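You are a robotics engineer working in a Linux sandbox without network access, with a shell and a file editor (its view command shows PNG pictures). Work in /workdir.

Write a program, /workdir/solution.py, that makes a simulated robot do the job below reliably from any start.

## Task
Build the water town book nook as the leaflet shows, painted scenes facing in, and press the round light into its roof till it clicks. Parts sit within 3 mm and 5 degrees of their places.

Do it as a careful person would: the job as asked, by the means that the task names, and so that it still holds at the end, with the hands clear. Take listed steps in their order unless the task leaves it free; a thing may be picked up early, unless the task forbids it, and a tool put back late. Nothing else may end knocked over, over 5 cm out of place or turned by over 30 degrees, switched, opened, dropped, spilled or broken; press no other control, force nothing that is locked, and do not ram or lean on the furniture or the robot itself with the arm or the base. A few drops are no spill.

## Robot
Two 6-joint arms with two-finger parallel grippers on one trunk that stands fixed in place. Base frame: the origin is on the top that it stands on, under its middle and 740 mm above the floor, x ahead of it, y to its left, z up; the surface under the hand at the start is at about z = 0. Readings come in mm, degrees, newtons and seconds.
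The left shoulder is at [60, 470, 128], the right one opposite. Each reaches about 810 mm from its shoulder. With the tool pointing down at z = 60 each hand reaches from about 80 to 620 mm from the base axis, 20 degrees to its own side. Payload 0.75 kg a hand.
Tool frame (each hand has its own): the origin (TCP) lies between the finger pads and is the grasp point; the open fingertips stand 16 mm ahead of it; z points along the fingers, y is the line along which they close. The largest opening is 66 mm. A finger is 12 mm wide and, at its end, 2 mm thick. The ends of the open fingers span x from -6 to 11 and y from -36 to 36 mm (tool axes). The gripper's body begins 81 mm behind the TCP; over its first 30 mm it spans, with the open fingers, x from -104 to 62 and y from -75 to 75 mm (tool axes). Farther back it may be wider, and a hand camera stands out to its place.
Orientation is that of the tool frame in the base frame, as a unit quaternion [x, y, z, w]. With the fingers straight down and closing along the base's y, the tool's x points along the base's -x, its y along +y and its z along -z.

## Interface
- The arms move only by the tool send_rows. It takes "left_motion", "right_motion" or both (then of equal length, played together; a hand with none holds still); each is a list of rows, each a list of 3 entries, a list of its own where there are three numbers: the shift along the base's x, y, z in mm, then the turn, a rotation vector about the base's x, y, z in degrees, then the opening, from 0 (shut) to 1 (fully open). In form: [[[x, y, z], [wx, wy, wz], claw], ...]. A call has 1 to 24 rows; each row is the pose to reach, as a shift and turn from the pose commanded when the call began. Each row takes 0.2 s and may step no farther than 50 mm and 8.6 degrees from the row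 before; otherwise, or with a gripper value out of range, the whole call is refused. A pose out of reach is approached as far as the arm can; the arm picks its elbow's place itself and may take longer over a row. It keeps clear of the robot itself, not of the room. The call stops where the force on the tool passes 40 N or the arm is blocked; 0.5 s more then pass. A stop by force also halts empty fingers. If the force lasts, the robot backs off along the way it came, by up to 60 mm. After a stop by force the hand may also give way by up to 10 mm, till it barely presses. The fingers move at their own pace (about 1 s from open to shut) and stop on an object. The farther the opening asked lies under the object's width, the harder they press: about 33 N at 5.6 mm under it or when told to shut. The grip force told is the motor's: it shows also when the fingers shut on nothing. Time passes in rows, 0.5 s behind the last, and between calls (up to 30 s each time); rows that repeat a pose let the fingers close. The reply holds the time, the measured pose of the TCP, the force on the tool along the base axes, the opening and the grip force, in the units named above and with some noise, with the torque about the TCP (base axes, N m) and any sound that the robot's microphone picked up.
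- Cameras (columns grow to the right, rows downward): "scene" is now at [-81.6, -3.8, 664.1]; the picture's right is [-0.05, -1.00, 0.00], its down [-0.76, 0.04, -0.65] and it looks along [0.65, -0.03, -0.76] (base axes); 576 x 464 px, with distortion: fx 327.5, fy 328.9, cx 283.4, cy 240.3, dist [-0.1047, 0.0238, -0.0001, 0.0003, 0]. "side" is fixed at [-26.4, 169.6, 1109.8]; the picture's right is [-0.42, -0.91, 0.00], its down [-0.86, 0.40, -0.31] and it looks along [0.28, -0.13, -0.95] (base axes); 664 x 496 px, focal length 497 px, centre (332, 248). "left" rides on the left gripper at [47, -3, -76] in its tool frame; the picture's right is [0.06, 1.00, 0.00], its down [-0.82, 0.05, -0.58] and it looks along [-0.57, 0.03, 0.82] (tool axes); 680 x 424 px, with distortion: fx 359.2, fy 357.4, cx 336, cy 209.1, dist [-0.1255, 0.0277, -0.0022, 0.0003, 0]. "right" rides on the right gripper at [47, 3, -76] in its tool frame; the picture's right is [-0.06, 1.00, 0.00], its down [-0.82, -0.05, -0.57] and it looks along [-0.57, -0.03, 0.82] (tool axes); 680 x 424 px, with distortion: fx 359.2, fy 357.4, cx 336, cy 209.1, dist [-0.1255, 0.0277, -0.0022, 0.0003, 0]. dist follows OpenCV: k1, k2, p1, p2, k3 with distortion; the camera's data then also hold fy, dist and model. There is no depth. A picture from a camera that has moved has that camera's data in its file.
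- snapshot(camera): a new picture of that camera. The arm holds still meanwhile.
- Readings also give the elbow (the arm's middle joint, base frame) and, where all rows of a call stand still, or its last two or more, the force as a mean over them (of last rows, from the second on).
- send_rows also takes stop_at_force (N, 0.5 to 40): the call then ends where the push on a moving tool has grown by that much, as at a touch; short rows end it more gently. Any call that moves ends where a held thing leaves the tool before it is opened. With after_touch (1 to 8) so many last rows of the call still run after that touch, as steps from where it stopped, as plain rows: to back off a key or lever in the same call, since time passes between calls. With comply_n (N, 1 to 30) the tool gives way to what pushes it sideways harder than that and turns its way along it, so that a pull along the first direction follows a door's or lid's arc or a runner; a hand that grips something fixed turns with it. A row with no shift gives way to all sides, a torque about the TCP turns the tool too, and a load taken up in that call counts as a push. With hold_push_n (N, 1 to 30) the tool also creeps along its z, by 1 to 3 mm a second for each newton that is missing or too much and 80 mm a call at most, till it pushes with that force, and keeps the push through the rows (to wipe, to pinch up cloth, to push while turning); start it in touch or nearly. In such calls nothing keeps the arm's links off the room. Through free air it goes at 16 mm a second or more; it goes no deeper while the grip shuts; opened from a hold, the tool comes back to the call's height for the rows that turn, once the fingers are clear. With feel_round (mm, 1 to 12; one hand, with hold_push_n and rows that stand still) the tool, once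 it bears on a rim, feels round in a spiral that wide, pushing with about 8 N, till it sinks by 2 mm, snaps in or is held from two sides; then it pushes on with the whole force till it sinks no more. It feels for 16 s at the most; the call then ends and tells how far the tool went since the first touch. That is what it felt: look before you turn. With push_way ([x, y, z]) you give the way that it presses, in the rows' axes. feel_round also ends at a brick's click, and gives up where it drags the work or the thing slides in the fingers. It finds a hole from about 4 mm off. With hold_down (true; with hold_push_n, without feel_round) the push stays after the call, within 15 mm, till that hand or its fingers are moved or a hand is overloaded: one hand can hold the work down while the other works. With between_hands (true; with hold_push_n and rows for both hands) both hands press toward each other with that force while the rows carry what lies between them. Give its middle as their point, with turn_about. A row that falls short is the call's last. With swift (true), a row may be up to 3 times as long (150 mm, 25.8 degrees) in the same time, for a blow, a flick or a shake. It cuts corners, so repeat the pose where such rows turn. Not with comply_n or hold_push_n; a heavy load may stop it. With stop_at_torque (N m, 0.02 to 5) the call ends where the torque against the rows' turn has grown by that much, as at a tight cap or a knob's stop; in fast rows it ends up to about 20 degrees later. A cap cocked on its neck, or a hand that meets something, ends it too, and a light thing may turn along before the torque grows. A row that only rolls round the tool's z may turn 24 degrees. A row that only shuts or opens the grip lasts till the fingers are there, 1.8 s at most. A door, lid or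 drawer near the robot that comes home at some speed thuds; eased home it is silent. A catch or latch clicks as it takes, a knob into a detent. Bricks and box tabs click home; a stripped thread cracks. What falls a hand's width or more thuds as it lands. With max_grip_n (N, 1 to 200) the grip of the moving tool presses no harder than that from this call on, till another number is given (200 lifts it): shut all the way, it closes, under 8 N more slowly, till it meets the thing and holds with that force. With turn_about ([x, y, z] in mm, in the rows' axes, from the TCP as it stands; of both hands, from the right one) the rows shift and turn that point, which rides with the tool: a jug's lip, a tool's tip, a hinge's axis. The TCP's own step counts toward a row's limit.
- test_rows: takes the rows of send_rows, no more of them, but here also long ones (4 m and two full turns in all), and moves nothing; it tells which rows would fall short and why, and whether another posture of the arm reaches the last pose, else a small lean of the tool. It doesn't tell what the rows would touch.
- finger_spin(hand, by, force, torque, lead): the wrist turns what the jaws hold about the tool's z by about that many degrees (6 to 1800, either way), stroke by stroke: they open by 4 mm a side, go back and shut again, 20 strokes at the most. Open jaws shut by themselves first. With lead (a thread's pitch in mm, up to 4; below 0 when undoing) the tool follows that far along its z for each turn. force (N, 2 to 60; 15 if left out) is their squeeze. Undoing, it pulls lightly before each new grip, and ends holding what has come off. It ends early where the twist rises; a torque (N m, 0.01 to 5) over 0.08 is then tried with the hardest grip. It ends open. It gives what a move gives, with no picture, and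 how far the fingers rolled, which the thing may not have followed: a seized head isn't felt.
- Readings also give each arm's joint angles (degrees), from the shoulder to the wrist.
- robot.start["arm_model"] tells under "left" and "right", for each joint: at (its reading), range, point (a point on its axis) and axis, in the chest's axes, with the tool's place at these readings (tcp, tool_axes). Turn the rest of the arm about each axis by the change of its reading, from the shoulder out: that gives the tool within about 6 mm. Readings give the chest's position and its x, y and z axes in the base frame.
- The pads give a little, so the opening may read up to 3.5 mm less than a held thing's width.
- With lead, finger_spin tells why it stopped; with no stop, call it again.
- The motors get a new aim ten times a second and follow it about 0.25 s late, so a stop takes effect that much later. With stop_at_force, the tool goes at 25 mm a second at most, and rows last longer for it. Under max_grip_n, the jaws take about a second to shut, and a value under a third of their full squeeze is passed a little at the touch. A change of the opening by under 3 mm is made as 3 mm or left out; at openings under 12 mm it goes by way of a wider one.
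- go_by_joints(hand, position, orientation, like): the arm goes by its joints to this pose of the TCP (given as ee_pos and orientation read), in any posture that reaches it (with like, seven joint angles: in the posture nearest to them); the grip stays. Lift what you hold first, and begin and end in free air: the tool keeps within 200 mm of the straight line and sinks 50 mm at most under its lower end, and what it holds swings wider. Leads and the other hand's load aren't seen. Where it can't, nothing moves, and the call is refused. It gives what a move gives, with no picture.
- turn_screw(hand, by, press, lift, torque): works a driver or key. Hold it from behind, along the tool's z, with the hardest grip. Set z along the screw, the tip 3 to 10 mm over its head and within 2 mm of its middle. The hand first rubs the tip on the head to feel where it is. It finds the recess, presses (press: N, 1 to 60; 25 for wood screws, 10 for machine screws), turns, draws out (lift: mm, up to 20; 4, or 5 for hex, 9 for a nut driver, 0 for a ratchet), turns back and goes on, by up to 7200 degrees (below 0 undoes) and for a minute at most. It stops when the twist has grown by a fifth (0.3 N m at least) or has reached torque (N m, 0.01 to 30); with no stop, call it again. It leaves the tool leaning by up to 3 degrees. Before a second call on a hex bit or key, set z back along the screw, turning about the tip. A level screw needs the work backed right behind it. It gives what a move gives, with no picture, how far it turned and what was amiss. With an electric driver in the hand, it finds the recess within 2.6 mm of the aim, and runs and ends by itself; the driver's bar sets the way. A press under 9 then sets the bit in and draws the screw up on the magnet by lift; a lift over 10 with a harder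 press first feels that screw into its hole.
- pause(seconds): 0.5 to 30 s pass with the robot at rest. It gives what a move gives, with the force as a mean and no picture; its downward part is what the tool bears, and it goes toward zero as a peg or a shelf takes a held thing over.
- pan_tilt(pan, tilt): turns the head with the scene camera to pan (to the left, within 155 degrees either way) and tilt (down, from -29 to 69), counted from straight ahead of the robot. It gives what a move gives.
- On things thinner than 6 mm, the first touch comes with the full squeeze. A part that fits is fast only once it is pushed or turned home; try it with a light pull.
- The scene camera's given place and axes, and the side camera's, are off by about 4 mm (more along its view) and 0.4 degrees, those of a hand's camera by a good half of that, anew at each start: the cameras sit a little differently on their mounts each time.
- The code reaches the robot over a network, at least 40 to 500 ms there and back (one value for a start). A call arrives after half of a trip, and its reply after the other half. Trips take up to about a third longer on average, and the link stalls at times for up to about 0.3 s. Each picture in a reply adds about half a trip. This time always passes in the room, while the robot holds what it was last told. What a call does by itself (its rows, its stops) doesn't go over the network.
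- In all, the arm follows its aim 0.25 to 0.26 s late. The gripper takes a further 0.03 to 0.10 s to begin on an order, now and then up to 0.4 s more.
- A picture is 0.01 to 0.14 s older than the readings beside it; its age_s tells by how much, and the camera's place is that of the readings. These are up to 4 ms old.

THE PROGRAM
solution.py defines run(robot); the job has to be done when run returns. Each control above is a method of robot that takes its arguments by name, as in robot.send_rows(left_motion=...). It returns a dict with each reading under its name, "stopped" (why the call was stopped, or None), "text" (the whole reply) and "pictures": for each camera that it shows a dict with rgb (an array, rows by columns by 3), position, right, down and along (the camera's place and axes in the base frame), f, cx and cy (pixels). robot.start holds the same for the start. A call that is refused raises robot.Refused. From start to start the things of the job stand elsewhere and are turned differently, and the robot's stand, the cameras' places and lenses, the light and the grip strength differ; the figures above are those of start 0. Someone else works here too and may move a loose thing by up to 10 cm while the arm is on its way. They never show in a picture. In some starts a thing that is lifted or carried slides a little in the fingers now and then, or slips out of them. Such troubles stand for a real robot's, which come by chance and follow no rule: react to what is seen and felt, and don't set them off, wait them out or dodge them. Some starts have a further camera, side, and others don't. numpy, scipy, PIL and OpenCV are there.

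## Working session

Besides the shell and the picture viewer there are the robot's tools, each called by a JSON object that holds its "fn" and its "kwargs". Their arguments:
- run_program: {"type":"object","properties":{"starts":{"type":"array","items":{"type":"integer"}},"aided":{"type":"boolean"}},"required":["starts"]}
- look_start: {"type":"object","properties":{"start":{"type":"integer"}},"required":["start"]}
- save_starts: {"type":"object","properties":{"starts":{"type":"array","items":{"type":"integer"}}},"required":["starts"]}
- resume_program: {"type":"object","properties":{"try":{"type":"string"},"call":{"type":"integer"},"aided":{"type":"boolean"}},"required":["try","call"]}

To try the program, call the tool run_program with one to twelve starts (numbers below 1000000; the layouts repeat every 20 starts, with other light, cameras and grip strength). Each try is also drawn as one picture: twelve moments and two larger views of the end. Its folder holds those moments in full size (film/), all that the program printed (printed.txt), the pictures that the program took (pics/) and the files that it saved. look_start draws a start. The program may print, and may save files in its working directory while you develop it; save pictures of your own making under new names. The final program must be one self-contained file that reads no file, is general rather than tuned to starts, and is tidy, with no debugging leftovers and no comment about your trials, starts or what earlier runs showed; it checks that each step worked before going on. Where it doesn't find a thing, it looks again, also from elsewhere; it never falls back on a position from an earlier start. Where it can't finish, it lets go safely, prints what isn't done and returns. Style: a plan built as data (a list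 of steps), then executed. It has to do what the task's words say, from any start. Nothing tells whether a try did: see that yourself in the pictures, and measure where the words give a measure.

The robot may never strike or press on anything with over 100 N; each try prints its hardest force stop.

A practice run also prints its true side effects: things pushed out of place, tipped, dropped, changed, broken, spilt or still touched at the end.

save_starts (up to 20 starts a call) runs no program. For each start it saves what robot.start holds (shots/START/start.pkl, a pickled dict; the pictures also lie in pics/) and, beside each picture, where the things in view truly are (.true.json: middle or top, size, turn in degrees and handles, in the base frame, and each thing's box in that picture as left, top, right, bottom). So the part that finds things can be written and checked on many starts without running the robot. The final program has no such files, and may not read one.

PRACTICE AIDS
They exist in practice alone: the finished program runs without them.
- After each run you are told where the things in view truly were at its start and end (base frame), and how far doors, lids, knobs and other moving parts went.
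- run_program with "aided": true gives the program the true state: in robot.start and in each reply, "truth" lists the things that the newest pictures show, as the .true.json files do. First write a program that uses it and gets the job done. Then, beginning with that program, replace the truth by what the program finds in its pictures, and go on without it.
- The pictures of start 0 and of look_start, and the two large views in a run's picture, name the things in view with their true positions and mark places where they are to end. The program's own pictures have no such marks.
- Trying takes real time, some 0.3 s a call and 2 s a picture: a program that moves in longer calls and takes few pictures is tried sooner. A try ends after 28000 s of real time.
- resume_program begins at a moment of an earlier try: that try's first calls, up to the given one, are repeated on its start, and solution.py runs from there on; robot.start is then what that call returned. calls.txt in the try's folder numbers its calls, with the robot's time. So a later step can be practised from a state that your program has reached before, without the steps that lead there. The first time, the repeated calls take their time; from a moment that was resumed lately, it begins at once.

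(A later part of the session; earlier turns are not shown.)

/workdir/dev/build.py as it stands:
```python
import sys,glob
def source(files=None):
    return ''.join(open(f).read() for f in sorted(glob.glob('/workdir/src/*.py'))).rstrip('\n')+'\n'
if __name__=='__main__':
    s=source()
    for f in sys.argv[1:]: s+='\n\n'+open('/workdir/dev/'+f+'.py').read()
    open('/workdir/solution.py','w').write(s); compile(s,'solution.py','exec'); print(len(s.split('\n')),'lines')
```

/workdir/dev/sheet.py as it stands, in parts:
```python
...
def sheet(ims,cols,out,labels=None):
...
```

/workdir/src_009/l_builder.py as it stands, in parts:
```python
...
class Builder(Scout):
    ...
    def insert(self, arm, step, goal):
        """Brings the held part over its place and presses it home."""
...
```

{"fn": "run_program", "kwargs": {"starts": [1000,1002,1004,1006,1008,1010,1012,1014,1016,1018], "aided": false}}

```text
start 1000: the program ran to its end; ended at 1378 s after 707 calls; force stops 0; side effects: none; picture: runs/019_start1000/film.png
truly, at the start (base frame, mm): red pagoda middle [375.0, 115.0, 59.0], turned -77.0 degrees; willow tree middle [468.0, -12.0, 27.0], turned 126.0 degrees; lamp post middle [255.0, 100.0, 48.0], turned -90.0 degrees; canal boat middle [171.0, 178.0, 19.0], turned -112.0 degrees; arched bridge middle [189.0, -173.0, 28.0], turned -34.0 degrees; night sky panel middle [475.0, 100.0, 91.0], turned -90.0 degrees; moon gate panel middle [475.0, 250.0, 91.0], turned -90.0 degrees; green side wall middle [350.0, 350.0, 91.0], turned -90.0 degrees; red side wall middle [360.0, -420.0, 91.0], turned 90.0 degrees; lantern beam middle [450.0, -207.0, 31.0], turned 10.0 degrees; nook roof middle [330.0, -325.0, 23.0], turned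 -90.0 degrees; round light middle [355.0, 397.0, 19.0], turned -25.0 degrees; nook plinth middle [320.0, -35.0, 20.0], turned -90.0 degrees; nook kit board middle [360.0, -35.0, 28.0], turned -90.0 degrees; book nook leaflet middle [625.0, -235.0, 133.0], turned -90.0 degrees
truly, at the end (base frame, mm): red pagoda middle [372.0, -62.0, 67.0], turned -180.0 degrees; willow tree middle [367.0, -9.0, 65.0], turned 90.0 degrees; lamp post middle [274.0, -66.0, 56.0], turned 180.0 degrees; canal boat middle [280.0, -31.0, 36.0], turned 90.0 degrees; arched bridge middle [324.0, -35.0, 40.0], turned -90.0 degrees; night sky panel middle [398.0, -35.0, 99.0], turned -90.0 degrees; moon gate panel middle [242.0, -35.0, 99.0], turned -90.0 degrees; green side wall middle [319.0, 15.0, 99.0], turned -90.0 degrees; red side wall middle [320.0, -85.0, 99.0], turned 90.0 degrees; lantern beam middle [320.0, -34.0, 159.0], turned 90.0 degrees; nook roof middle [318.0, -34.0, 185.0], turned -90.0 degrees; round light middle [318.0, -34.0, 198.0], turned 175.0 degrees; book nook leaflet middle [625.0, -235.0, 133.0], turned -90.0 degrees
The book nook is built.

start 1002: the program ran to its end; ended at 1669 s after 740 calls; force stops 0; side effects: none; picture: runs/019_start1002/film.png
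truly, at the start (base frame, mm): red pagoda middle [425.0, 85.0, 59.0], turned 135.0 degrees; willow tree middle [440.0, -68.0, 27.0], turned -10.0 degrees; lamp post middle [255.0, 100.0, 48.0], turned -90.0 degrees; canal boat middle [144.0, -139.0, 19.0], turned -116.0 degrees; arched bridge middle [206.0, -211.0, 28.0], turned -102.0 degrees; night sky panel middle [475.0, 100.0, 91.0], turned -90.0 degrees; moon gate panel middle [475.0, 250.0, 91.0], turned -90.0 degrees; green side wall middle [350.0, 350.0, 91.0], turned -90.0 degrees; red side wall middle [360.0, -420.0, 91.0], turned 90.0 degrees; lantern beam middle [478.0, -176.0, 31.0], turned -109.0 degrees; nook roof middle [330.0, -325.0, 23.0], turned -90.0 degrees; round light middle [429.0, 271.0, 22.0], turned -111.0 degrees; nook plinth middle [320.0, -35.0, 20.0], turned -90.0 degrees; nook kit board middle [360.0, -35.0, 28.0], turned -90.0 degrees; book nook leaflet middle [625.0, -235.0, 133.0], turned -90.0 degrees
truly, at the end (base frame, mm): red pagoda middle [372.0, -62.0, 67.0], turned 90.0 degrees; willow tree middle [366.0, -10.0, 65.0], turned -88.0 degrees; lamp post middle [273.0, -66.0, 56.0], turned 179.0 degrees; canal boat middle [279.0, -31.0, 36.0], turned -90.0 degrees; arched bridge middle [323.0, -36.0, 40.0], turned 90.0 degrees; night sky panel middle [398.0, -36.0, 99.0], turned -90.0 degrees; moon gate panel middle [241.0, -36.0, 99.0], turned -90.0 degrees; green side wall middle [319.0, 14.0, 99.0], turned -90.0 degrees; red side wall middle [319.0, -86.0, 99.0], turned 90.0 degrees; lantern beam middle [319.0, -36.0, 159.0], turned -90.0 degrees; nook roof middle [320.0, -36.0, 185.0], turned -90.0 degrees; round light middle [320.0, -36.0, 198.0], turned 161.0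 degrees; book nook leaflet middle [625.0, -235.0, 133.0], turned -90.0 degrees
roof: the right arm stopped: stopped in row 8 (right hand): the held thing left the tool; the commanded pose is now the measured one
The book nook is built.

start 1004: the program ran to its end; ended at 1276 s after 704 calls; force stops 0; side effects: none; picture: runs/019_start1004/film.png
truly, at the start (base frame, mm): red pagoda middle [300.0, 402.0, 59.0], turned -81.0 degrees; willow tree middle [605.0, 204.0, 18.0], turned 175.0 degrees; lamp post middle [255.0, 200.0, 48.0], turned -90.0 degrees; canal boat middle [264.0, 303.0, 28.0], turned -109.0 degrees; arched bridge middle [223.0, -94.0, 28.0], turned -175.0 degrees; night sky panel middle [475.0, 200.0, 91.0], turned -90.0 degrees; moon gate panel middle [475.0, 350.0, 91.0], turned -90.0 degrees; green side wall middle [350.0, 450.0, 91.0], turned -90.0 degrees; red side wall middle [360.0, -320.0, 91.0], turned 90.0 degrees; lantern beam middle [361.0, -364.0, 22.0], turned 3.0 degrees; nook roof middle [393.0, -191.0, 23.0], turned -61.0 degrees; round light middle [412.0, 396.0, 22.0], turned 170.0 degrees; nook plinth middle [320.0, 65.0, 20.0], turned -90.0 degrees; nook kit board middle [360.0, 65.0, 28.0], turned -90.0 degrees; book nook leaflet middle [625.0, -135.0, 133.0], turned -90.0 degrees
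truly, at the end (base frame, mm): red pagoda middle [372.0, 38.0, 67.0], turned 91.0 degrees; willow tree middle [367.0, 91.0, 65.0], turned 0.0 degrees; lamp post middle [273.0, 34.0, 56.0], turned 180.0 degrees; canal boat middle [280.0, 69.0, 36.0], turned 90.0 degrees; arched bridge middle [324.0, 65.0, 40.0], turned 90.0 degrees; night sky panel middle [397.0, 65.0, 99.0], turned -90.0 degrees; moon gate panel middle [241.0, 66.0, 99.0], turned -90.0 degrees; green side wall middle [319.0, 116.0, 99.0], turned -90.0 degrees; red side wall middle [319.0, 16.0, 99.0], turned 90.0 degrees; lantern beam middle [320.0, 66.0, 159.0], turned -90.0 degrees; nook roof middle [319.0, 67.0, 185.0], turned -90.0 degrees; round light middle [319.0, 67.0, 198.0], turned 18.0 degrees
The book nook is built.

start 1006: the program ran to its end; ended at 1495 s after 753 calls; force stops 0; side effects: none; picture: runs/019_start1006/film.png
truly, at the start (base frame, mm): red pagoda middle [408.0, 188.0, 59.0], turned -96.0 degrees; willow tree middle [365.0, 300.0, 27.0], turned 28.0 degrees; lamp post middle [255.0, 100.0, 48.0], turned -90.0 degrees; canal boat middle [202.0, 211.0, 19.0], turned -117.0 degrees; arched bridge middle [202.0, -193.0, 23.0], turned 85.0 degrees; night sky panel middle [475.0, 100.0, 91.0], turned -90.0 degrees; moon gate panel middle [475.0, 250.0, 91.0], turned -90.0 degrees; green side wall middle [350.0, 350.0, 91.0], turned -90.0 degrees; red side wall middle [360.0, -420.0, 91.0], turned 90.0 degrees; lantern beam middle [357.0, -477.0, 22.0], turned -153.0 degrees; nook roof middle [330.0, -325.0, 23.0], turned -90.0 degrees; round light middle [506.0, 340.0, 22.0], turned 5.0 degrees; nook plinth middle [320.0, -35.0, 20.0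], turned -90.0 degrees; nook kit board middle [360.0, -35.0, 28.0], turned -90.0 degrees; book nook leaflet middle [626.0, -240.0, 133.0], turned -89.0 degrees
truly, at the end (base frame, mm): red pagoda middle [372.0, -61.0, 67.0], turned -180.0 degrees; willow tree middle [367.0, -8.0, 65.0], turned 90.0 degrees; lamp post middle [273.0, -65.0, 56.0], turned 180.0 degrees; canal boat middle [279.0, -30.0, 36.0], turned 90.0 degrees; arched bridge middle [324.0, -34.0, 40.0], turned 90.0 degrees; night sky panel middle [397.0, -34.0, 99.0], turned -90.0 degrees; moon gate panel middle [241.0, -34.0, 99.0], turned -90.0 degrees; green side wall middle [319.0, 16.0, 99.0], turned -90.0 degrees; red side wall middle [319.0, -84.0, 99.0], turned 90.0 degrees; lantern beam middle [319.0, -34.0, 159.0], turned -90.0 degrees; nook roof middle [318.0, -34.0, 185.0], turned -90.0 degrees; round light middle [318.0, -34.0, 198.0], turned -104.0 degrees; book nook leaflet middle [626.0, -240.0, 133.0], turned -89.0 degrees
tree: the left arm stopped: stopped in row 4 (left hand): the held thing left the tool; the commanded pose is now the measured one
The book nook is built.

start 1008: the program ran to its end; ended at 1486 s after 713 calls; force stops 0; side effects: none; picture: runs/019_start1008/film.png
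truly, at the start (base frame, mm): red pagoda middle [368.0, 129.0, 59.0], turned -70.0 degrees; willow tree middle [398.0, 266.0, 27.0], turned -167.0 degrees; lamp post middle [255.0, 150.0, 48.0], turned -90.0 degrees; canal boat middle [203.0, 345.0, 19.0], turned -180.0 degrees; arched bridge middle [203.0, -182.0, 28.0], turned -7.0 degrees; night sky panel middle [475.0, 150.0, 91.0], turned -90.0 degrees; moon gate panel middle [475.0, 300.0, 91.0], turned -90.0 degrees; green side wall middle [350.0, 400.0, 91.0], turned -90.0 degrees; red side wall middle [360.0, -370.0, 91.0], turned 90.0 degrees; lantern beam middle [340.0, -460.0, 22.0], turned -30.0 degrees; nook roof middle [330.0, -275.0, 23.0], turned -90.0 degrees; round light middle [321.0, 285.0, 22.0], turned -36.0 degrees; nook plinth middle [320.0, 15.0, 20.0], turned -90.0 degrees; nook kit board middle [360.0, 15.0, 28.0], turned -90.0 degrees; book nook leaflet middle [625.0, -185.0, 133.0], turned -90.0 degrees
truly, at the end (base frame, mm): red pagoda middle [371.0, -12.0, 67.0], turned 180.0 degrees; willow tree middle [367.0, 41.0, 65.0], turned 90.0 degrees; lamp post middle [273.0, -16.0, 56.0], turned 180.0 degrees; canal boat middle [279.0, 19.0, 36.0], turned 90.0 degrees; arched bridge middle [323.0, 15.0, 40.0], turned -90.0 degrees; night sky panel middle [397.0, 15.0, 99.0], turned -90.0 degrees; moon gate panel middle [241.0, 16.0, 99.0], turned -90.0 degrees; green side wall middle [319.0, 66.0, 99.0], turned -90.0 degrees; red side wall middle [319.0, -35.0, 99.0], turned 90.0 degrees; lantern beam middle [319.0, 15.0, 159.0], turned -90.0 degrees; nook roof middle [318.0, 16.0, 185.0], turned -90.0 degrees; round light middle [318.0, 16.0, 198.0], turned -171.0 degrees;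 nook plinth middle [319.0, 15.0, 20.0], turned -90.0 degrees; nook kit board middle [360.0, 15.0, 28.0], turned -90.0 degrees; book nook leaflet middle [625.0, -185.0, 133.0], turned -90.0 degrees
The book nook is built.

start 1010: the program ran to its end; ended at 1451 s after 756 calls; force stops 0; side effects: none; picture: runs/019_start1010/film.png
truly, at the start (base frame, mm): red pagoda middle [427.0, 71.0, 59.0], turned 24.0 degrees; willow tree middle [333.0, 213.0, 27.0], turned 146.0 degrees; lamp post middle [255.0, 100.0, 48.0], turned -90.0 degrees; canal boat middle [157.0, 79.0, 19.0], turned -25.0 degrees; arched bridge middle [176.0, -182.0, 23.0], turned -156.0 degrees; night sky panel middle [475.0, 100.0, 91.0], turned -90.0 degrees; moon gate panel middle [475.0, 250.0, 91.0], turned -90.0 degrees; green side wall middle [350.0, 350.0, 91.0], turned -90.0 degrees; red side wall middle [360.0, -420.0, 91.0], turned 90.0 degrees; lantern beam middle [412.0, -169.0, 31.0], turned -102.0 degrees; nook roof middle [330.0, -325.0, 23.0], turned -90.0 degrees; round light middle [423.0, 252.0, 22.0], turned 140.0 degrees; nook plinth middle [320.0, -35.0, 20.0], turned -90.0 degrees; nook kit board middle [360.0, -35.0, 28.0], turned -90.0 degrees; book nook leaflet middle [625.0, -235.0, 133.0], turned -90.0 degrees
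truly, at the end (base frame, mm): red pagoda middle [371.0, -62.0, 67.0], turned -90.0 degrees; willow tree middle [366.0, -9.0, 65.0], turned 90.0 degrees; lamp post middle [273.0, -66.0, 56.0], turned 179.0 degrees; canal boat middle [279.0, -31.0, 36.0], turned -92.0 degrees; arched bridge middle [323.0, -35.0, 40.0], turned -90.0 degrees; night sky panel middle [397.0, -34.0, 99.0], turned -90.0 degrees; moon gate panel middle [241.0, -34.0, 99.0], turned -90.0 degrees; green side wall middle [319.0, 15.0, 99.0], turned -90.0 degrees; red side wall middle [319.0, -85.0, 99.0], turned 90.0 degrees; nook roof middle [317.0, -35.0, 185.0], turned -90.0 degrees; round light middle [317.0, -35.0, 198.0], turned 51.0 degrees; book nook leaflet middle [625.0, -235.0, 133.0], turned -90.0 degrees
The book nook is built.

start 1012: the program ran to its end; ended at 1643 s after 822 calls; force stops 0; side effects: none; picture: runs/019_start1012/film.png
truly, at the start (base frame, mm): red pagoda middle [444.0, -42.0, 59.0], turned -161.0 degrees; willow tree middle [359.0, 136.0, 28.0], turned 36.0 degrees; lamp post middle [255.0, 100.0, 48.0], turned -90.0 degrees; canal boat middle [147.0, -97.0, 19.0], turned 103.0 degrees; arched bridge middle [183.0, -288.0, 23.0], turned 120.0 degrees; night sky panel middle [475.0, 100.0, 91.0], turned -90.0 degrees; moon gate panel middle [475.0, 250.0, 91.0], turned -90.0 degrees; green side wall middle [350.0, 350.0, 91.0], turned -90.0 degrees; red side wall middle [360.0, -420.0, 91.0], turned 90.0 degrees; lantern beam middle [374.0, -225.0, 31.0], turned 6.0 degrees; nook roof middle [356.0, -328.0, 23.0], turned -84.0 degrees; round light middle [467.0, 371.0, 22.0], turned 20.0 degrees; nook plinth middle [320.0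, -35.0, 20.0], turned -90.0 degrees; nook kit board middle [360.0, -35.0, 28.0], turned -90.0 degrees; book nook leaflet middle [625.0, -235.0, 133.0], turned -90.0 degrees
truly, at the end (base frame, mm): red pagoda middle [372.0, -62.0, 67.0], turned -90.0 degrees; willow tree middle [367.0, -9.0, 65.0], turned 90.0 degrees; lamp post middle [274.0, -66.0, 56.0], turned 179.0 degrees; canal boat middle [280.0, -31.0, 36.0], turned -90.0 degrees; arched bridge middle [324.0, -35.0, 40.0], turned -90.0 degrees; night sky panel middle [397.0, -34.0, 99.0], turned -90.0 degrees; moon gate panel middle [242.0, -35.0, 99.0], turned -90.0 degrees; green side wall middle [319.0, 15.0, 99.0], turned -90.0 degrees; red side wall middle [320.0, -85.0, 99.0], turned 90.0 degrees; lantern beam middle [320.0, -35.0, 159.0], turned 90.0 degrees; nook roof middle [318.0, -35.0, 185.0], turned 90.0 degrees; round light middle [318.0, -35.0, 198.0], turned 38.0 degrees; book nook leaflet middle [625.0, -235.0, 133.0], turned -90.0 degrees
light: the light is not where it was
The book nook is built.

start 1014: the program ran to its end; ended at 1308 s after 682 calls; force stops 0; side effects: none; picture: runs/019_start1014/film.png
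truly, at the start (base frame, mm): red pagoda middle [303.0, 91.0, 59.0], turned 28.0 degrees; willow tree middle [462.0, -11.0, 27.0], turned -42.0 degrees; lamp post middle [255.0, 100.0, 48.0], turned -90.0 degrees; canal boat middle [115.0, -58.0, 19.0], turned -106.0 degrees; arched bridge middle [206.0, -180.0, 28.0], turned -177.0 degrees; night sky panel middle [475.0, 100.0, 91.0], turned -90.0 degrees; moon gate panel middle [475.0, 250.0, 91.0], turned -90.0 degrees; green side wall middle [350.0, 350.0, 91.0], turned -90.0 degrees; red side wall middle [360.0, -420.0, 91.0], turned 90.0 degrees; lantern beam middle [444.0, -195.0, 31.0], turned -53.0 degrees; nook roof middle [363.0, -329.0, 23.0], turned 83.0 degrees; round light middle [414.0, 67.0, 22.0], turned 16.0 degrees; nook plinth middle [320.0, -35.0, 20.0], turned -90.0 degrees; nook kit board middle [360.0, -35.0, 28.0], turned -90.0 degrees; book nook leaflet middle [625.0, -235.0, 133.0], turned -90.0 degrees
truly, at the end (base frame, mm): red pagoda middle [371.0, -62.0, 67.0], turned 0.0 degrees; willow tree middle [366.0, -9.0, 65.0], turned -89.0 degrees; lamp post middle [273.0, -66.0, 56.0], turned 179.0 degrees; canal boat middle [279.0, -31.0, 36.0], turned 90.0 degrees; arched bridge middle [323.0, -35.0, 40.0], turned 90.0 degrees; night sky panel middle [397.0, -35.0, 99.0], turned -90.0 degrees; moon gate panel middle [241.0, -35.0, 99.0], turned -90.0 degrees; green side wall middle [319.0, 15.0, 99.0], turned -90.0 degrees; red side wall middle [319.0, -86.0, 99.0], turned 90.0 degrees; lantern beam middle [319.0, -36.0, 159.0], turned 90.0 degrees; nook roof middle [318.0, -35.0, 185.0], turned 90.0 degrees; round light middle [318.0, -35.0, 198.0], turned 19.0 degrees; book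 nook leaflet middle [625.0, -235.0, 133.0], turned -90.0 degrees
The book nook is built.

start 1016: the program ran to its end; ended at 1571 s after 794 calls; force stops 0; side effects: none; picture: runs/019_start1016/film.png
truly, at the start (base frame, mm): red pagoda middle [518.0, 267.0, 50.0], turned -126.0 degrees; willow tree middle [355.0, 313.0, 27.0], turned 95.0 degrees; lamp post middle [255.0, 200.0, 48.0], turned -90.0 degrees; canal boat middle [189.0, 251.0, 9.0], turned -21.0 degrees; arched bridge middle [219.0, -100.0, 32.0], turned 74.0 degrees; night sky panel middle [475.0, 200.0, 91.0], turned -90.0 degrees; moon gate panel middle [475.0, 350.0, 91.0], turned -90.0 degrees; green side wall middle [350.0, 450.0, 91.0], turned -90.0 degrees; red side wall middle [360.0, -320.0, 91.0], turned 90.0 degrees; lantern beam middle [342.0, -373.0, 22.0], turned 2.0 degrees; nook roof middle [330.0, -225.0, 23.0], turned -90.0 degrees; round light middle [388.0, 221.0, 22.0], turned 158.0 degrees; nook plinth middle [320.0, 65.0, 20.0], turned -90.0 degrees; nook kit board middle [360.0, 65.0, 28.0], turned -90.0 degrees; book nook leaflet middle [625.0, -132.0, 133.0], turned -90.0 degrees
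truly, at the end (base frame, mm): red pagoda middle [372.0, 39.0, 67.0], turned 0.0 degrees; willow tree middle [367.0, 91.0, 65.0], turned 88.0 degrees; lamp post middle [273.0, 34.0, 56.0], turned -180.0 degrees; canal boat middle [280.0, 69.0, 36.0], turned -90.0 degrees; arched bridge middle [323.0, 65.0, 40.0], turned -90.0 degrees; night sky panel middle [397.0, 66.0, 99.0], turned -90.0 degrees; moon gate panel middle [241.0, 66.0, 99.0], turned -90.0 degrees; green side wall middle [319.0, 116.0, 99.0], turned -90.0 degrees; red side wall middle [319.0, 15.0, 99.0], turned 90.0 degrees; lantern beam middle [320.0, 65.0, 159.0], turned -90.0 degrees; nook roof middle [318.0, 66.0, 185.0], turned -90.0 degrees; round light middle [318.0, 66.0, 198.0], turned -115.0 degrees
The book nook is built.

start 1018: the program ran to its end; ended at 2401 s after 1088 calls; force stops 0; side effects: none; picture: runs/019_start1018/film.png
truly, at the start (base frame, mm): red pagoda middle [484.0, -19.0, 59.0], turned -20.0 degrees; willow tree middle [334.0, 125.0, 27.0], turned -124.0 degrees; lamp post middle [255.0, 100.0, 48.0], turned -90.0 degrees; canal boat middle [256.0, 401.0, 10.0], turned -69.0 degrees; arched bridge middle [171.0, -165.0, 23.0], turned -73.0 degrees; night sky panel middle [475.0, 100.0, 91.0], turned -90.0 degrees; moon gate panel middle [475.0, 250.0, 91.0], turned -90.0 degrees; green side wall middle [350.0, 350.0, 91.0], turned -90.0 degrees; red side wall middle [360.0, -420.0, 91.0], turned 90.0 degrees; lantern beam middle [371.0, -176.0, 31.0], turned 70.0 degrees; nook roof middle [330.0, -325.0, 23.0], turned -90.0 degrees; round light middle [370.0, 269.0, 22.0], turned 105.0 degrees; nook plinth middle [320.0, -35.0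, 20.0], turned -90.0 degrees; nook kit board middle [360.0, -35.0, 28.0], turned -90.0 degrees; book nook leaflet middle [625.0, -235.0, 133.0], turned -90.0 degrees
truly, at the end (base frame, mm): red pagoda middle [373.0, -61.0, 67.0], turned 0.0 degrees; willow tree middle [368.0, -8.0, 65.0], turned 90.0 degrees; lamp post middle [275.0, -66.0, 56.0], turned -179.0 degrees; canal boat middle [280.0, -31.0, 36.0], turned -90.0 degrees; arched bridge middle [324.0, -34.0, 40.0], turned -90.0 degrees; night sky panel middle [398.0, -34.0, 99.0], turned -90.0 degrees; moon gate panel middle [242.0, -34.0, 99.0], turned -90.0 degrees; green side wall middle [320.0, 16.0, 99.0], turned -90.0 degrees; red side wall middle [321.0, -84.0, 99.0], turned 90.0 degrees; lantern beam middle [320.0, -34.0, 159.0], turned 90.0 degrees; nook roof middle [320.0, -34.0, 185.0], turned -90.0 degrees; round light middle [320.0, -34.0, 198.0], turned -178.0 degrees; book nook leaflet middle [625.0, -235.0, 133.0], turned -90.0 degrees
bridge: the bridge does not go in
bridge: the cameras do not make out the held bridge
bridge: the cameras do not make out the held bridge
green wall: the cameras do not make out the held green wall
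The book nook is built.
```

```bash
cd /workdir && python dev/build.py && diff -r src src_019 && ls runs/019_start1010 runs/019_start1010/film | head -40 && for s in 1000 1002 1004 1006 1008 1010 1012 1014 1016 1018; do echo $s $(grep -ci "snap\|click" runs/019_start$s/calls.txt) $(grep -ci "thud" runs/019_start$s/calls.txt); done; tail -5 runs/019_start1010/calls.txt | cut -c1-300
```

```text
2262 lines
runs/019_start1010:
calls.txt
film
film.png
pics
printed.txt
solution.py

runs/019_start1010/film:
00_0s.png
01_24s.png
02_82s.png
03_125s.png
04_223s.png
05_351s.png
06_491s.png
07_754s.png
08_887s.png
09_1041s.png
10_1283s.png
11_1451s.png
1000 167 0
1002 173 0
1004 163 0
1006 179 0
1008 165 0
1010 171 0
1012 186 0
1014 164 0
1016 175 0
1018 235 0
752 1441.7 s pause
753 1441.8 s snapshot
754 1442.0 s snapshot
755 1447.0 s send_rows
756 1450.6 s send_rows
```

View /workdir/runs/019_start1010/film.png

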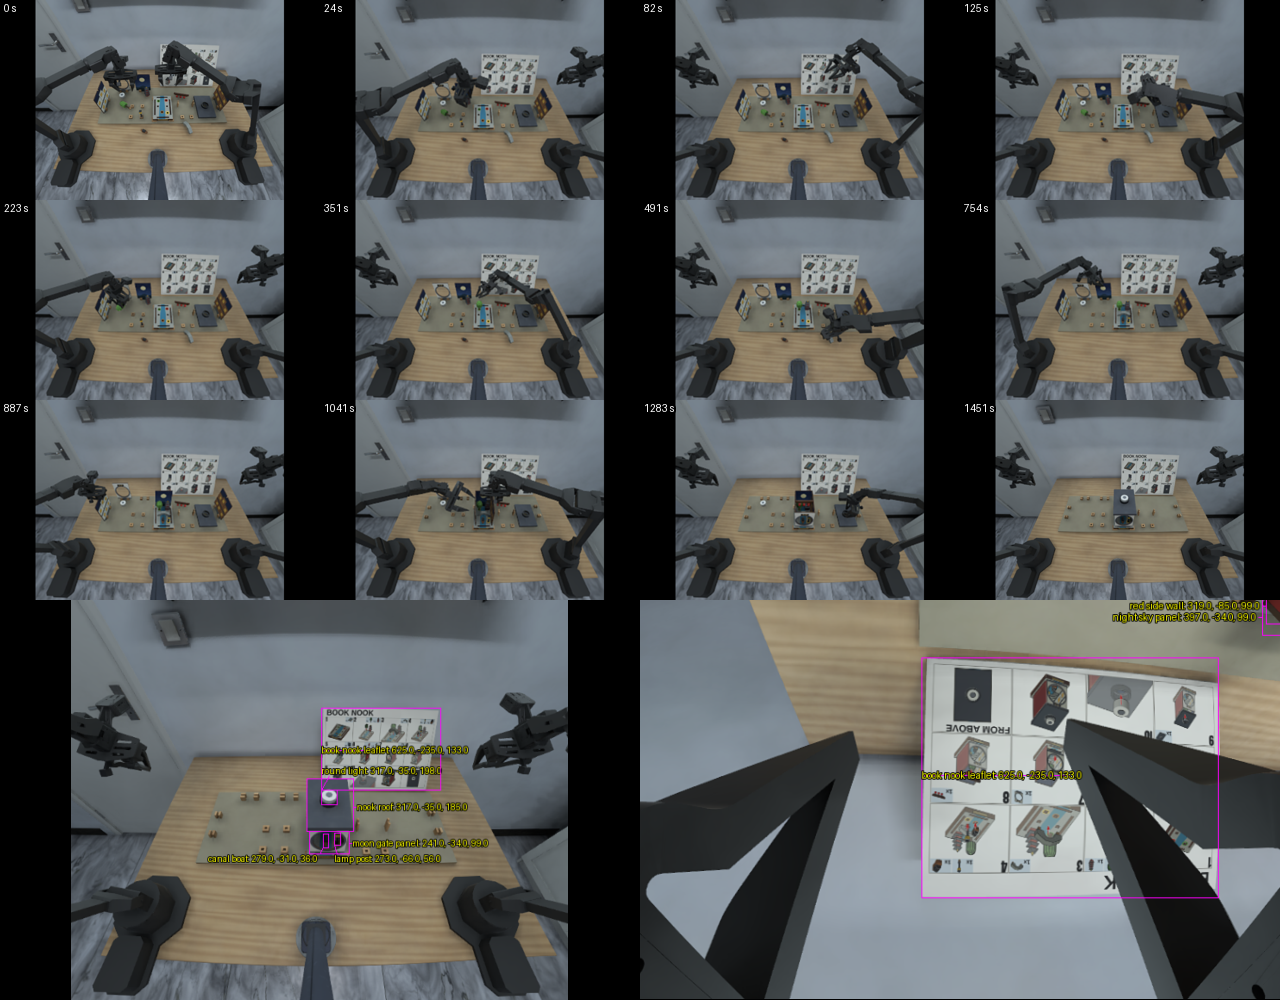

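View /workdir/runs/019_start1018/film.png

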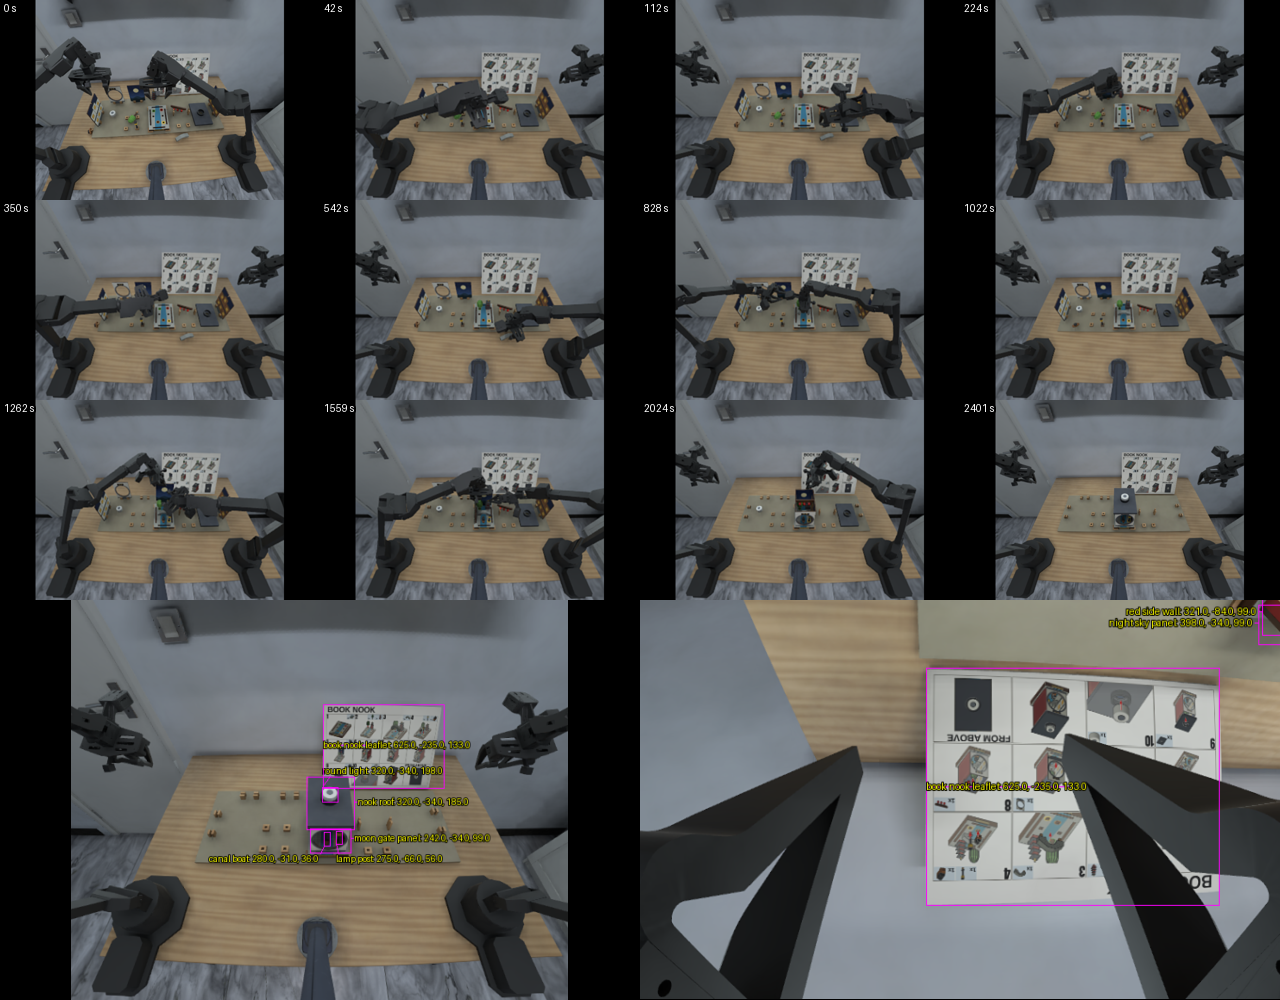

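```bash
cd /workdir && ls runs/019_start1010/pics | tail -70 | tr '\n' ' '; echo; cat dev/sheet.py; grep -n "snapshot" runs/019_start1010/calls.txt | tail -45 | tr '\n' ';'; grep -n "clicked" src/*.py
```

```text
669_right.json 669_right.png 672_left.json 672_left.png 676_left.json 676_left.png 677_right.json 677_right.png 688_left.json 688_left.png 689_right.json 689_right.png 694_left.json 694_left.png 695_right.json 695_right.png 699_left.json 699_left.png 703_right.json 703_right.png 706_right.json 706_right.png 709_right.json 709_right.png 722_left.json 722_left.png 723_right.json 723_right.png 726_left.json 726_left.png 729_left.json 729_left.png 730_right.json 730_right.png 740_left.json 740_left.png 741_right.json 741_right.png 746_left.json 746_left.png 747_right.json 747_right.png 753_left.json 753_left.png 756_left.json 756_left.png 770_right.json 770_right.png 771_left.json 771_left.png 777_right.json 777_right.png 779_right.json 779_right.png 780_left.json 780_left.png 788_right.json 788_right.png 789_left.json 789_left.png 794_left.json 794_left.png 795_right.json 795_right.png 797_left.json 797_left.png 811_left.json 811_left.png 812_right.json 812_right.png 
import sys,pickle,cv2,numpy as np
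def snaps(run):
    L=pickle.load(open(f'/workdir/runs/{run}/log.pkl','rb'))
    return [e for e in L if e[0]=='snap']
def sheet(ims,cols,out,labels=None):
    ims=[np.ascontiguousarray(i) for i in ims]
    h=max(i.shape[0] for i in ims); w=max(i.shape[1] for i in ims)
    rows=(len(ims)+cols-1)//cols
    S=np.zeros((rows*h,cols*w,3),np.uint8)
    for k,i in enumerate(ims):
        if labels: cv2.putText(i,str(labels[k]),(4,16),0,0.5,(0,255,255),1)
        S[k//cols*h:k//cols*h+i.shape[0],k%cols*w:k%cols*w+i.shape[1]]=i
    cv2.imwrite(out,S)
if __name__=='__main__':
    S=snaps(sys.argv[1]); idx=[int(a) for a in sys.argv[3:]]
    sheet([S[i][3]['pictures'][S[i][1]]['rgb'][::-1,::-1,::-1] for i in idx],int(sys.argv[2]),'/workdir/v/a.png',[f'{i} {S[i][2]}' for i in idx])
565:565 1116.6 s snapshot;576:576 1130.5 s snapshot;577:577 1130.7 s snapshot;584:584 1140.5 s snapshot;585:585 1140.7 s snapshot;589:589 1154.2 s snapshot;593:593 1164.8 s snapshot;597:597 1176.9 s snapshot;600:600 1179.8 s snapshot;614:614 1207.5 s snapshot;615:615 1207.6 s snapshot;618:618 1210.5 s snapshot;621:621 1220.0 s snapshot;622:622 1220.2 s snapshot;633:633 1233.8 s snapshot;634:634 1234.0 s snapshot;639:639 1241.6 s snapshot;640:640 1241.8 s snapshot;644:644 1253.4 s snapshot;648:648 1267.4 s snapshot;651:651 1277.4 s snapshot;654:654 1280.4 s snapshot;666:666 1306.4 s snapshot;667:667 1306.6 s snapshot;670:670 1309.5 s snapshot;673:673 1317.0 s snapshot;674:674 1317.2 s snapshot;684:684 1329.6 s snapshot;685:685 1329.8 s snapshot;690:690 1337.0 s snapshot;691:691 1337.2 s snapshot;696:696 1356.0 s snapshot;699:699 1358.9 s snapshot;713:713 1388.1 s snapshot;714:714 1388.3 s snapshot;720:720 1394.8 s snapshot;722:722 1400.7 s snapshot;723:723 1400.9 s snapshot;731:731 1410.8 s snapshot;732:732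 1411.0 s snapshot;737:737 1418.4 s snapshot;738:738 1418.5 s snapshot;740:740 1420.7 s snapshot;753:753 1441.8 s snapshot;754:754 1442.0 s snapshot;src/g_room.py:20:        self.searching, self.clicked = True, False
src/g_room.py:25:        self.clicked |= any(sound in str(reply.get("heard")) for sound in ("snap", "click"))
src/m_builder.py:188:            if not self.room.clicked:
src/m_builder.py:228:        if step.clicks and not self.room.clicked and self.is_in(part, part.pose):
src/m_builder.py:235:        self.room.clicked = False
src/m_builder.py:237:            if part.state == "placed" and (self.room.clicked or not step.clicks):
src/m_builder.py:244:        return part.state in ("placed", "loose") and self.is_in(part, part.pose) and self.room.clicked >= step.clicks
```

```bash
cd /workdir && python - <<'E'
import sys; sys.path.insert(0,'dev')
import cv2
from sheet import sheet
names=['694_left','695_right','699_left','722_left','723_right','746_left']
sheet([cv2.imread(f'runs/019_start1010/pics/{n}.png')[::-1,::-1] for n in names],2,'v/a.png',names)
E
```

```text
(no output)
```

View /workdir/v/a.png

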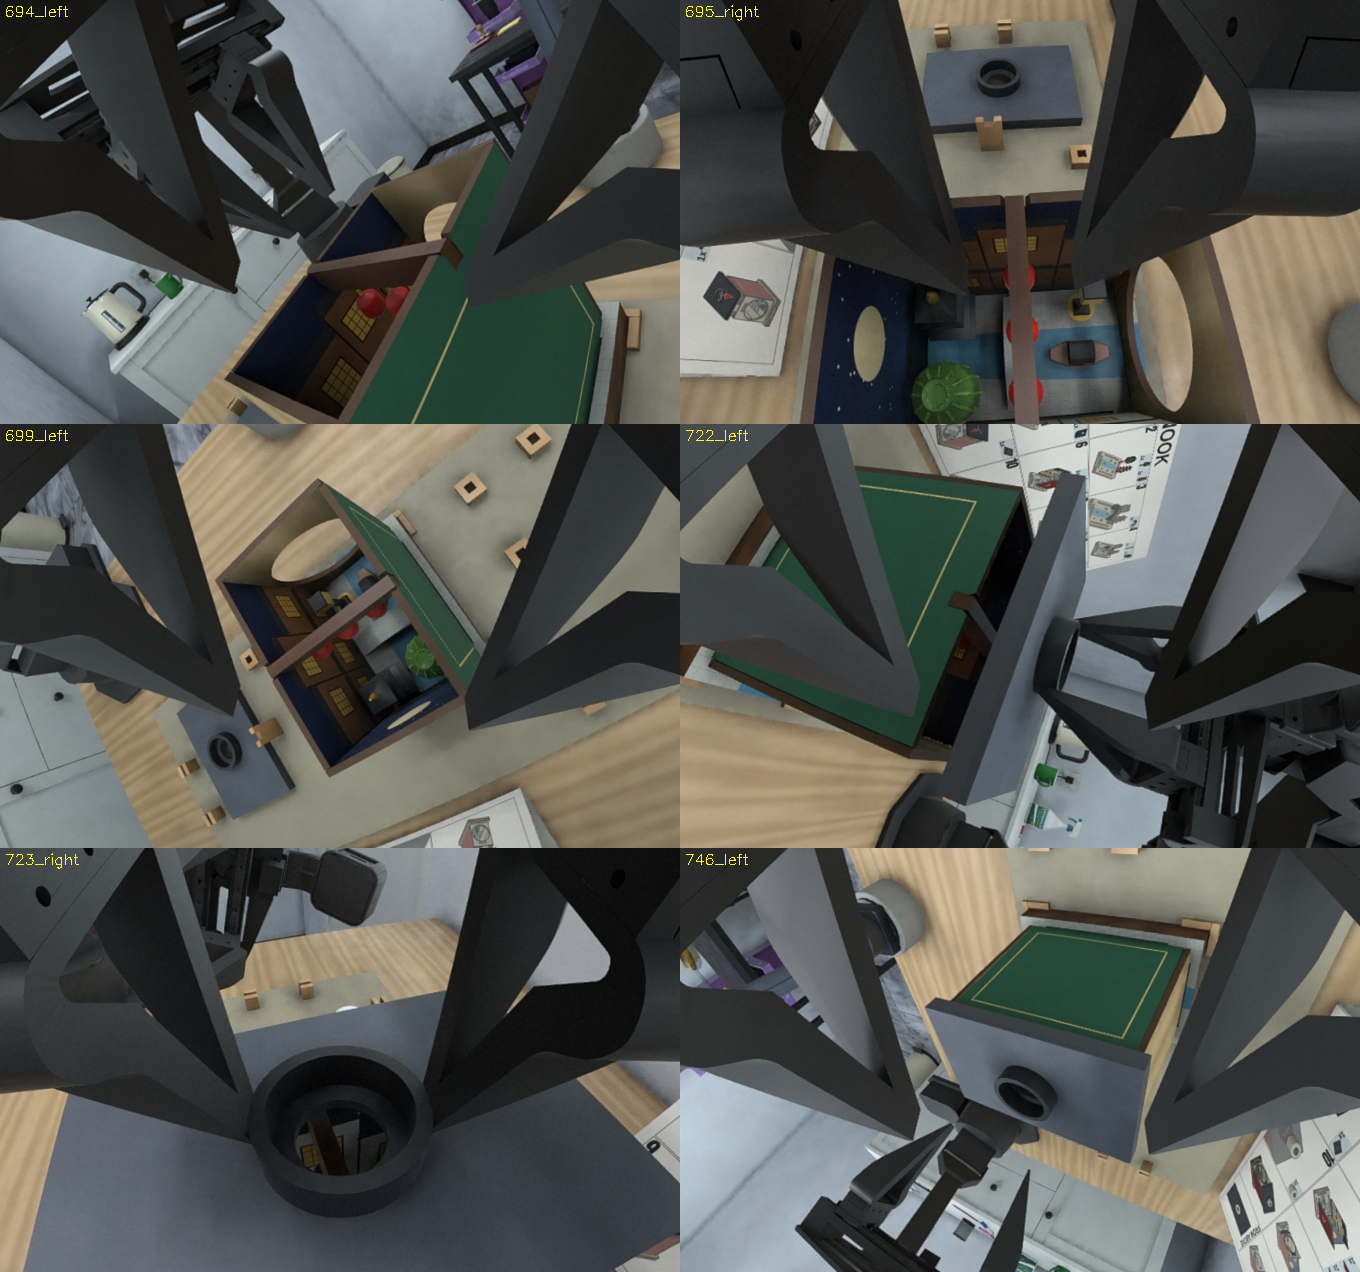

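```bash
cd /workdir && cat dev/hist.py; cat dev/rec.py; ls runs | tr '\n' ' '; cat src/l_fitting.py
```

```text
import sys,pickle
# hist.py run [name-substring]: changes of the true poses over a run
L=pickle.load(open(f'/workdir/runs/{sys.argv[1]}/log.pkl','rb')); last={}; clock=0
for i,(n,kw,rep,_) in enumerate(L):
    clock=rep.get('clock',clock)
    for t in rep.get('truth',[]):
        if len(sys.argv)>2 and not any(a in t['name'] for a in sys.argv[2:]): continue
        v=[*t['centre'],t['yaw'],t['tilt']]
        if t['name'] in last and max(abs(a-b) for a,b in zip(v,last[t['name']]))>2: print(i,round(clock),t['name'],[int(a) for a in v])
        if t['name'] not in last or max(abs(a-b) for a,b in zip(v,last[t['name']]))>2: last[t['name']]=v
import pickle, time, traceback
np.set_printoptions(suppress=True, linewidth=200, precision=2)
class Recorder:
    def __init__(s, robot):
        s._r = robot; s.Refused = robot.Refused; s.start = robot.start; s.log = [('start', {}, s._pack(robot.start), {})]; s.note = {}; s.clock = 0
    def _pack(s, rep):
        rep = dict(rep)
        rep['pictures'] = {k: dict(v, rgb=cv2.imencode('.png', v['rgb'])[1]) for k, v in rep.get('pictures', {}).items()}
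        return rep
    def __getattr__(s, name):
        def call(**kw):
            try: rep = getattr(s._r, name)(**kw)
            except s.Refused as e:
                s.log.append((name, kw, {'refused': str(e)}, {})); print('REFUSED', name, e); raise
            s.clock = rep.get('clock', s.clock)
            odd = {k: v for k, v in rep.items() if v and not k.startswith(('left', 'right', 'chest', 'head')) and k not in ('text', 'clock', 'truth', 'pictures')}
            if odd and 'note' in globals(): note('    REPLY', name, odd)
            s.log.append((name, kw, s._pack(rep), {h: a.aim.copy() for h, a in s.note.items()}))
            return rep
        return call
def recorded(job):
    def run(robot):
        if type(robot).__name__ == 'Replay': return job(robot)
        rec = Recorder(robot); t = time.process_time()
        try: job(rec)
        except Exception: print(traceback.format_exc()[-1500:])
        finally: pickle.dump(rec.log, open('log.pkl', 'wb')); print('calls', len(rec.log), 'clock', rec.clock, 'cpu', round(time.process_time() - t))
    return run
002_start0 003_start0 004_start0 004_start1 004_start3 005_start0 005_start1 006_start0 006_start1 007_start0 007_start1 007_start2 007_start3 007_start4 007_start5 008_start19 008_start3 008_start4 009_start1 009_start19 009_start3 009_start4 010_start1 010_start19 011_start1 011_start2 011_start5 011_start6 011_start7 011_start8 012_start100 012_start103 012_start104 012_start109 012_start110 012_start111 012_start112 012_start113 012_start114 012_start115 012_start116 012_start118 013_start201 013_start204 013_start208 013_start211 013_start216 013_start217 013_start218 013_start219 014_start18 015_start302 015_start305 015_start307 015_start311 015_start316 015_start318 015_start418 015_start518 016_start400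 016_start406 016_start409 016_start410 016_start413 016_start618 016_start718 016_start818 017_start500 017_start503 017_start507 017_start512 018_start601 018_start607 018_start614 018_start619 019_start1000 019_start1002 019_start1004 019_start1006 019_start1008 019_start1010 019_start1012 019_start1014 019_start1016 019_start1018 

# ------------------------------------------------------------------ putting a held part into its place

class Study:
    """Some parts and the plinth, fitted together to some views. Each part lies at the end of a row of poses."""

    def __init__(self, room, views, links, seats):
        self.plinth, self.seats = room.plinth, seats
        self.links = {**links, room.plinth: [room.plinth.pose]}
        self.links.update({seat: [Unknown(seat.pose, *seat.play)] for seat in seats})
        unknowns = [link for row in self.links.values() for link in row if isinstance(link, Unknown)]
        self.unknowns = list(dict.fromkeys(unknowns + [view.camera for view in views]))
        self.sights = [sight for view in views for sight in self.sights_in(view)]

    def sights_in(self, view):
        return [view.sight(part.shape, links, part.foot) for part, links in self.links.items()]

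    def pose(self, part):
        return links_of(self.links[part])[0]

    def fit(self, reaches=(9, 4, 3)):
        fit(self.sights, self.unknowns, reaches)

    def match(self, parts):
        shapes = [part.foot or part.shape for part in parts]
        return match_of([sight for sight in self.sights if sight.shape in shapes])

    def shows(self, part):
        """Whether a part and what it goes onto were found."""
        return self.match([part]) > 0.33 and self.match([self.plinth] + self.seats) > 0.35

    def seated(self, part):
        return self.shows(part) and part.sits(self.pose(part), self.goal(part))

    def doubts(self, part, views):
        """How far a part's tips would be in doubt, with each of these views added."""
        points = part.tips if len(part.tips) > 1 else circle(12, 0, 2)
        tips = np.repeat(apply(self.pose(part), points), 3, axis=0)
        ways = np.tile(np.diag([1, 1, 0.5]), (len(points), 1))
        slopes = slopes_of(self.links[part], tips, ways, self.unknowns)
        for seat in self.seats:
            slopes -= slopes_of(self.links[seat], tips, ways, self.unknowns) / len(self.seats)
        known, doubts = firmness_of(self.unknowns) + sum(sight.firmness(self.unknowns) for sight in self.sights), []
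        for view in views:
            firmness = (block_diag(known, firmness_of([view.camera]))
                        + sum(sight.firmness(self.unknowns + [view.camera]) for sight in self.sights_in(view)))
            doubts.append(np.trace(slopes @ np.linalg.inv(firmness)[:-6, :-6] @ slopes.T) / len(points))
        return np.sqrt(doubts)

    def goal(self, part):
        """Where a part belongs, shifted as far as the tops of its seats are off their places."""
        def middle(poses):
            tops = np.vstack([apply(pose, seat.top) for seat, pose in zip(self.seats, poses)])
            return (tops.min(0) + tops.max(0)) / 2

        goal = part.goal_near(self.plinth, self.pose(part))
        if not self.seats or part in self.seats:
            return goal
        off = (middle([inv(self.plinth.pose) @ self.pose(seat) for seat in self.seats])
               - middle([seat.place for seat in self.seats]))
        return shift(*self.plinth.pose[:3, :3] @ off) @ goal


class Fitting:
    """One hand puts what it holds into its place, while the other hand's camera watches.

    Heights are those of the part's tips over the mouths of their holes.
    """
    TWISTS = ((0, 4), (-4, 8), (-8, 0))  # tried on a part whose turn is hard to see

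    def __init__(self, scout, arm, seats, goal):
        self.scout, self.eyes, self.arm, self.seats, self.goal = scout, scout.eyes, arm, seats, goal
        self.part, self.helper, self.earlier = arm.load, arm.other, []
        self.weights = np.r_[1, 1, 0.4, np.full(3, max(20, 0.5 * self.part.shape.radius))]

    @property
    def pose(self):
        return self.arm.pose @ self.arm.hold

    @property
    def height(self):
        return self.part.misses(self.pose, self.goal)[:, 2].max() - self.part.depth

    def tool(self, height, aside=0.0, twist=0.0):
        offset = aside * self.scout.plinth.pose[:3, :2] @ self.part.aside + (self.part.depth + height) * UP
        return shift(*offset) @ self.goal @ turn("z", twist) @ inv(self.arm.hold)

    def settle(self, height, aside=0.0, twist=0.0, within=0.8, tries=4):
        tip = apply(self.arm.hold, self.part.tip)
        self.arm.settle(self.tool(height, aside, twist), tip, self.weights, within, tries, free=height > 0)

    def bear(self, newtons):
        self.arm.bear(apply(self.pose, self.part.tip), newtons)

    def study(self, views, give=1.0):
        """The first of the views is the holding hand's own."""
        slip = Unknown(np.eye(4), give * np.array([2, 1, 2]), give * np.array([1.2, 4, 1]))
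        roll = [Unknown(np.eye(4), 0.01, (0.01, 0.01, 8))] * bool(self.part.foot)
        return Study(self.scout.room, views, {self.part: views[0].tool + [slip, self.arm.hold] + roll}, self.seats)

    def post_helper(self, known=()):
        """Brings the helper's camera to a good place, out of the holding hand's way."""
        arm, tool = self.arm, self.tool(-self.part.depth)
        later = [thing for pose in (tool, tool @ APPROACH[-1]) for thing in arm.body(arm.solve(pose))]
        study = self.study(self.eyes.imagine(arm, arm.joints[None]) + list(known))
        self.scout.post(self.helper, study, self.part, self.goal, self.earlier, later)

    def sight(self, count=1, give=1.0):
        """Measures how the part stands and where it has to go: by so many views of the helper, or more in doubt."""
        self.arm.wait()
        views = []
        for _ in range(3):
            if views:
                self.earlier.append(views[-1])
                self.post_helper(views)
            views.append(self.eyes.take(self.helper.hand))
            if len(views) >= count:
                study = self.study([self.eyes.take(self.arm.hand)] + views, give)
                study.fit((9, 4, 3) if give < 2 else (22, 10, 4, 3))
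                if study.shows(self.part):
                    break
        else:
            raise Trouble(f"the cameras do not make out the held {self.part.name}")
        pose = study.pose(self.part)
        if self.part.foot:
            was = heading(inv(pose) @ self.pose)
            pose = self.eyes.roll(self.part, pose @ turn("z", was), views, 8 if count > 1 else 3)
        self.arm.hold, self.goal = inv(self.arm.pose) @ pose, study.goal(self.part)

    def dive(self, twist):
        """Lowers the part with a light push. Lifts it again unless it goes in, and tells which."""
        self.settle(2, 0.06, twist)
        self.settle(-3, 0, twist, tries=1)
        self.bear(6)
        if -4.5 < self.height < -1.5:
            self.bear(8)
        if self.height < -4.5:
            self.settle(-self.part.depth, 0, twist, tries=2)
            self.bear(7)
            self.sight()
            if self.part.is_in(self.pose, self.goal):
                return True
        lowest = self.part.misses(self.pose, self.goal)[:, 2].min() - self.part.depth
        self.arm.glide(shift(z=6 - lowest) @ self.arm.pose, 4)
        return False

    def enter(self):
        self.arm.travel(self.arm.solve(self.tool(20, 1)))
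        self.post_helper()
        self.sight(give=2.5)
        self.settle(8, 1, within=1.5)
        if any(self.part.aside):
            self.settle(5, 0.3, within=1.2)
        for twists in self.TWISTS:
            self.settle(4, 0.1, within=1.2)
            self.sight(2)
            if any(self.dive(twist if self.part.foot else 0) for twist in twists):
                return
        raise Trouble(f"the {self.part.name} does not go in")

    def run(self):
        """Leaves the part home and upright, with no strain in the arm."""
        if not self.part.is_in(self.pose, self.goal):
            self.enter()
        for newtons in (8, 12, 16):
            if self.height > 2 - self.part.depth:
                self.bear(newtons)
        if self.part.clips:
            middle = apply(self.arm.hold, self.part.shape.middle + 25 * UP)
            self.arm.settle(self.tool(-self.part.depth), middle, np.array([1, 1, 0.2, 70, 70, 40]), 0.9, 3, free=False)
        self.bear(0)
```

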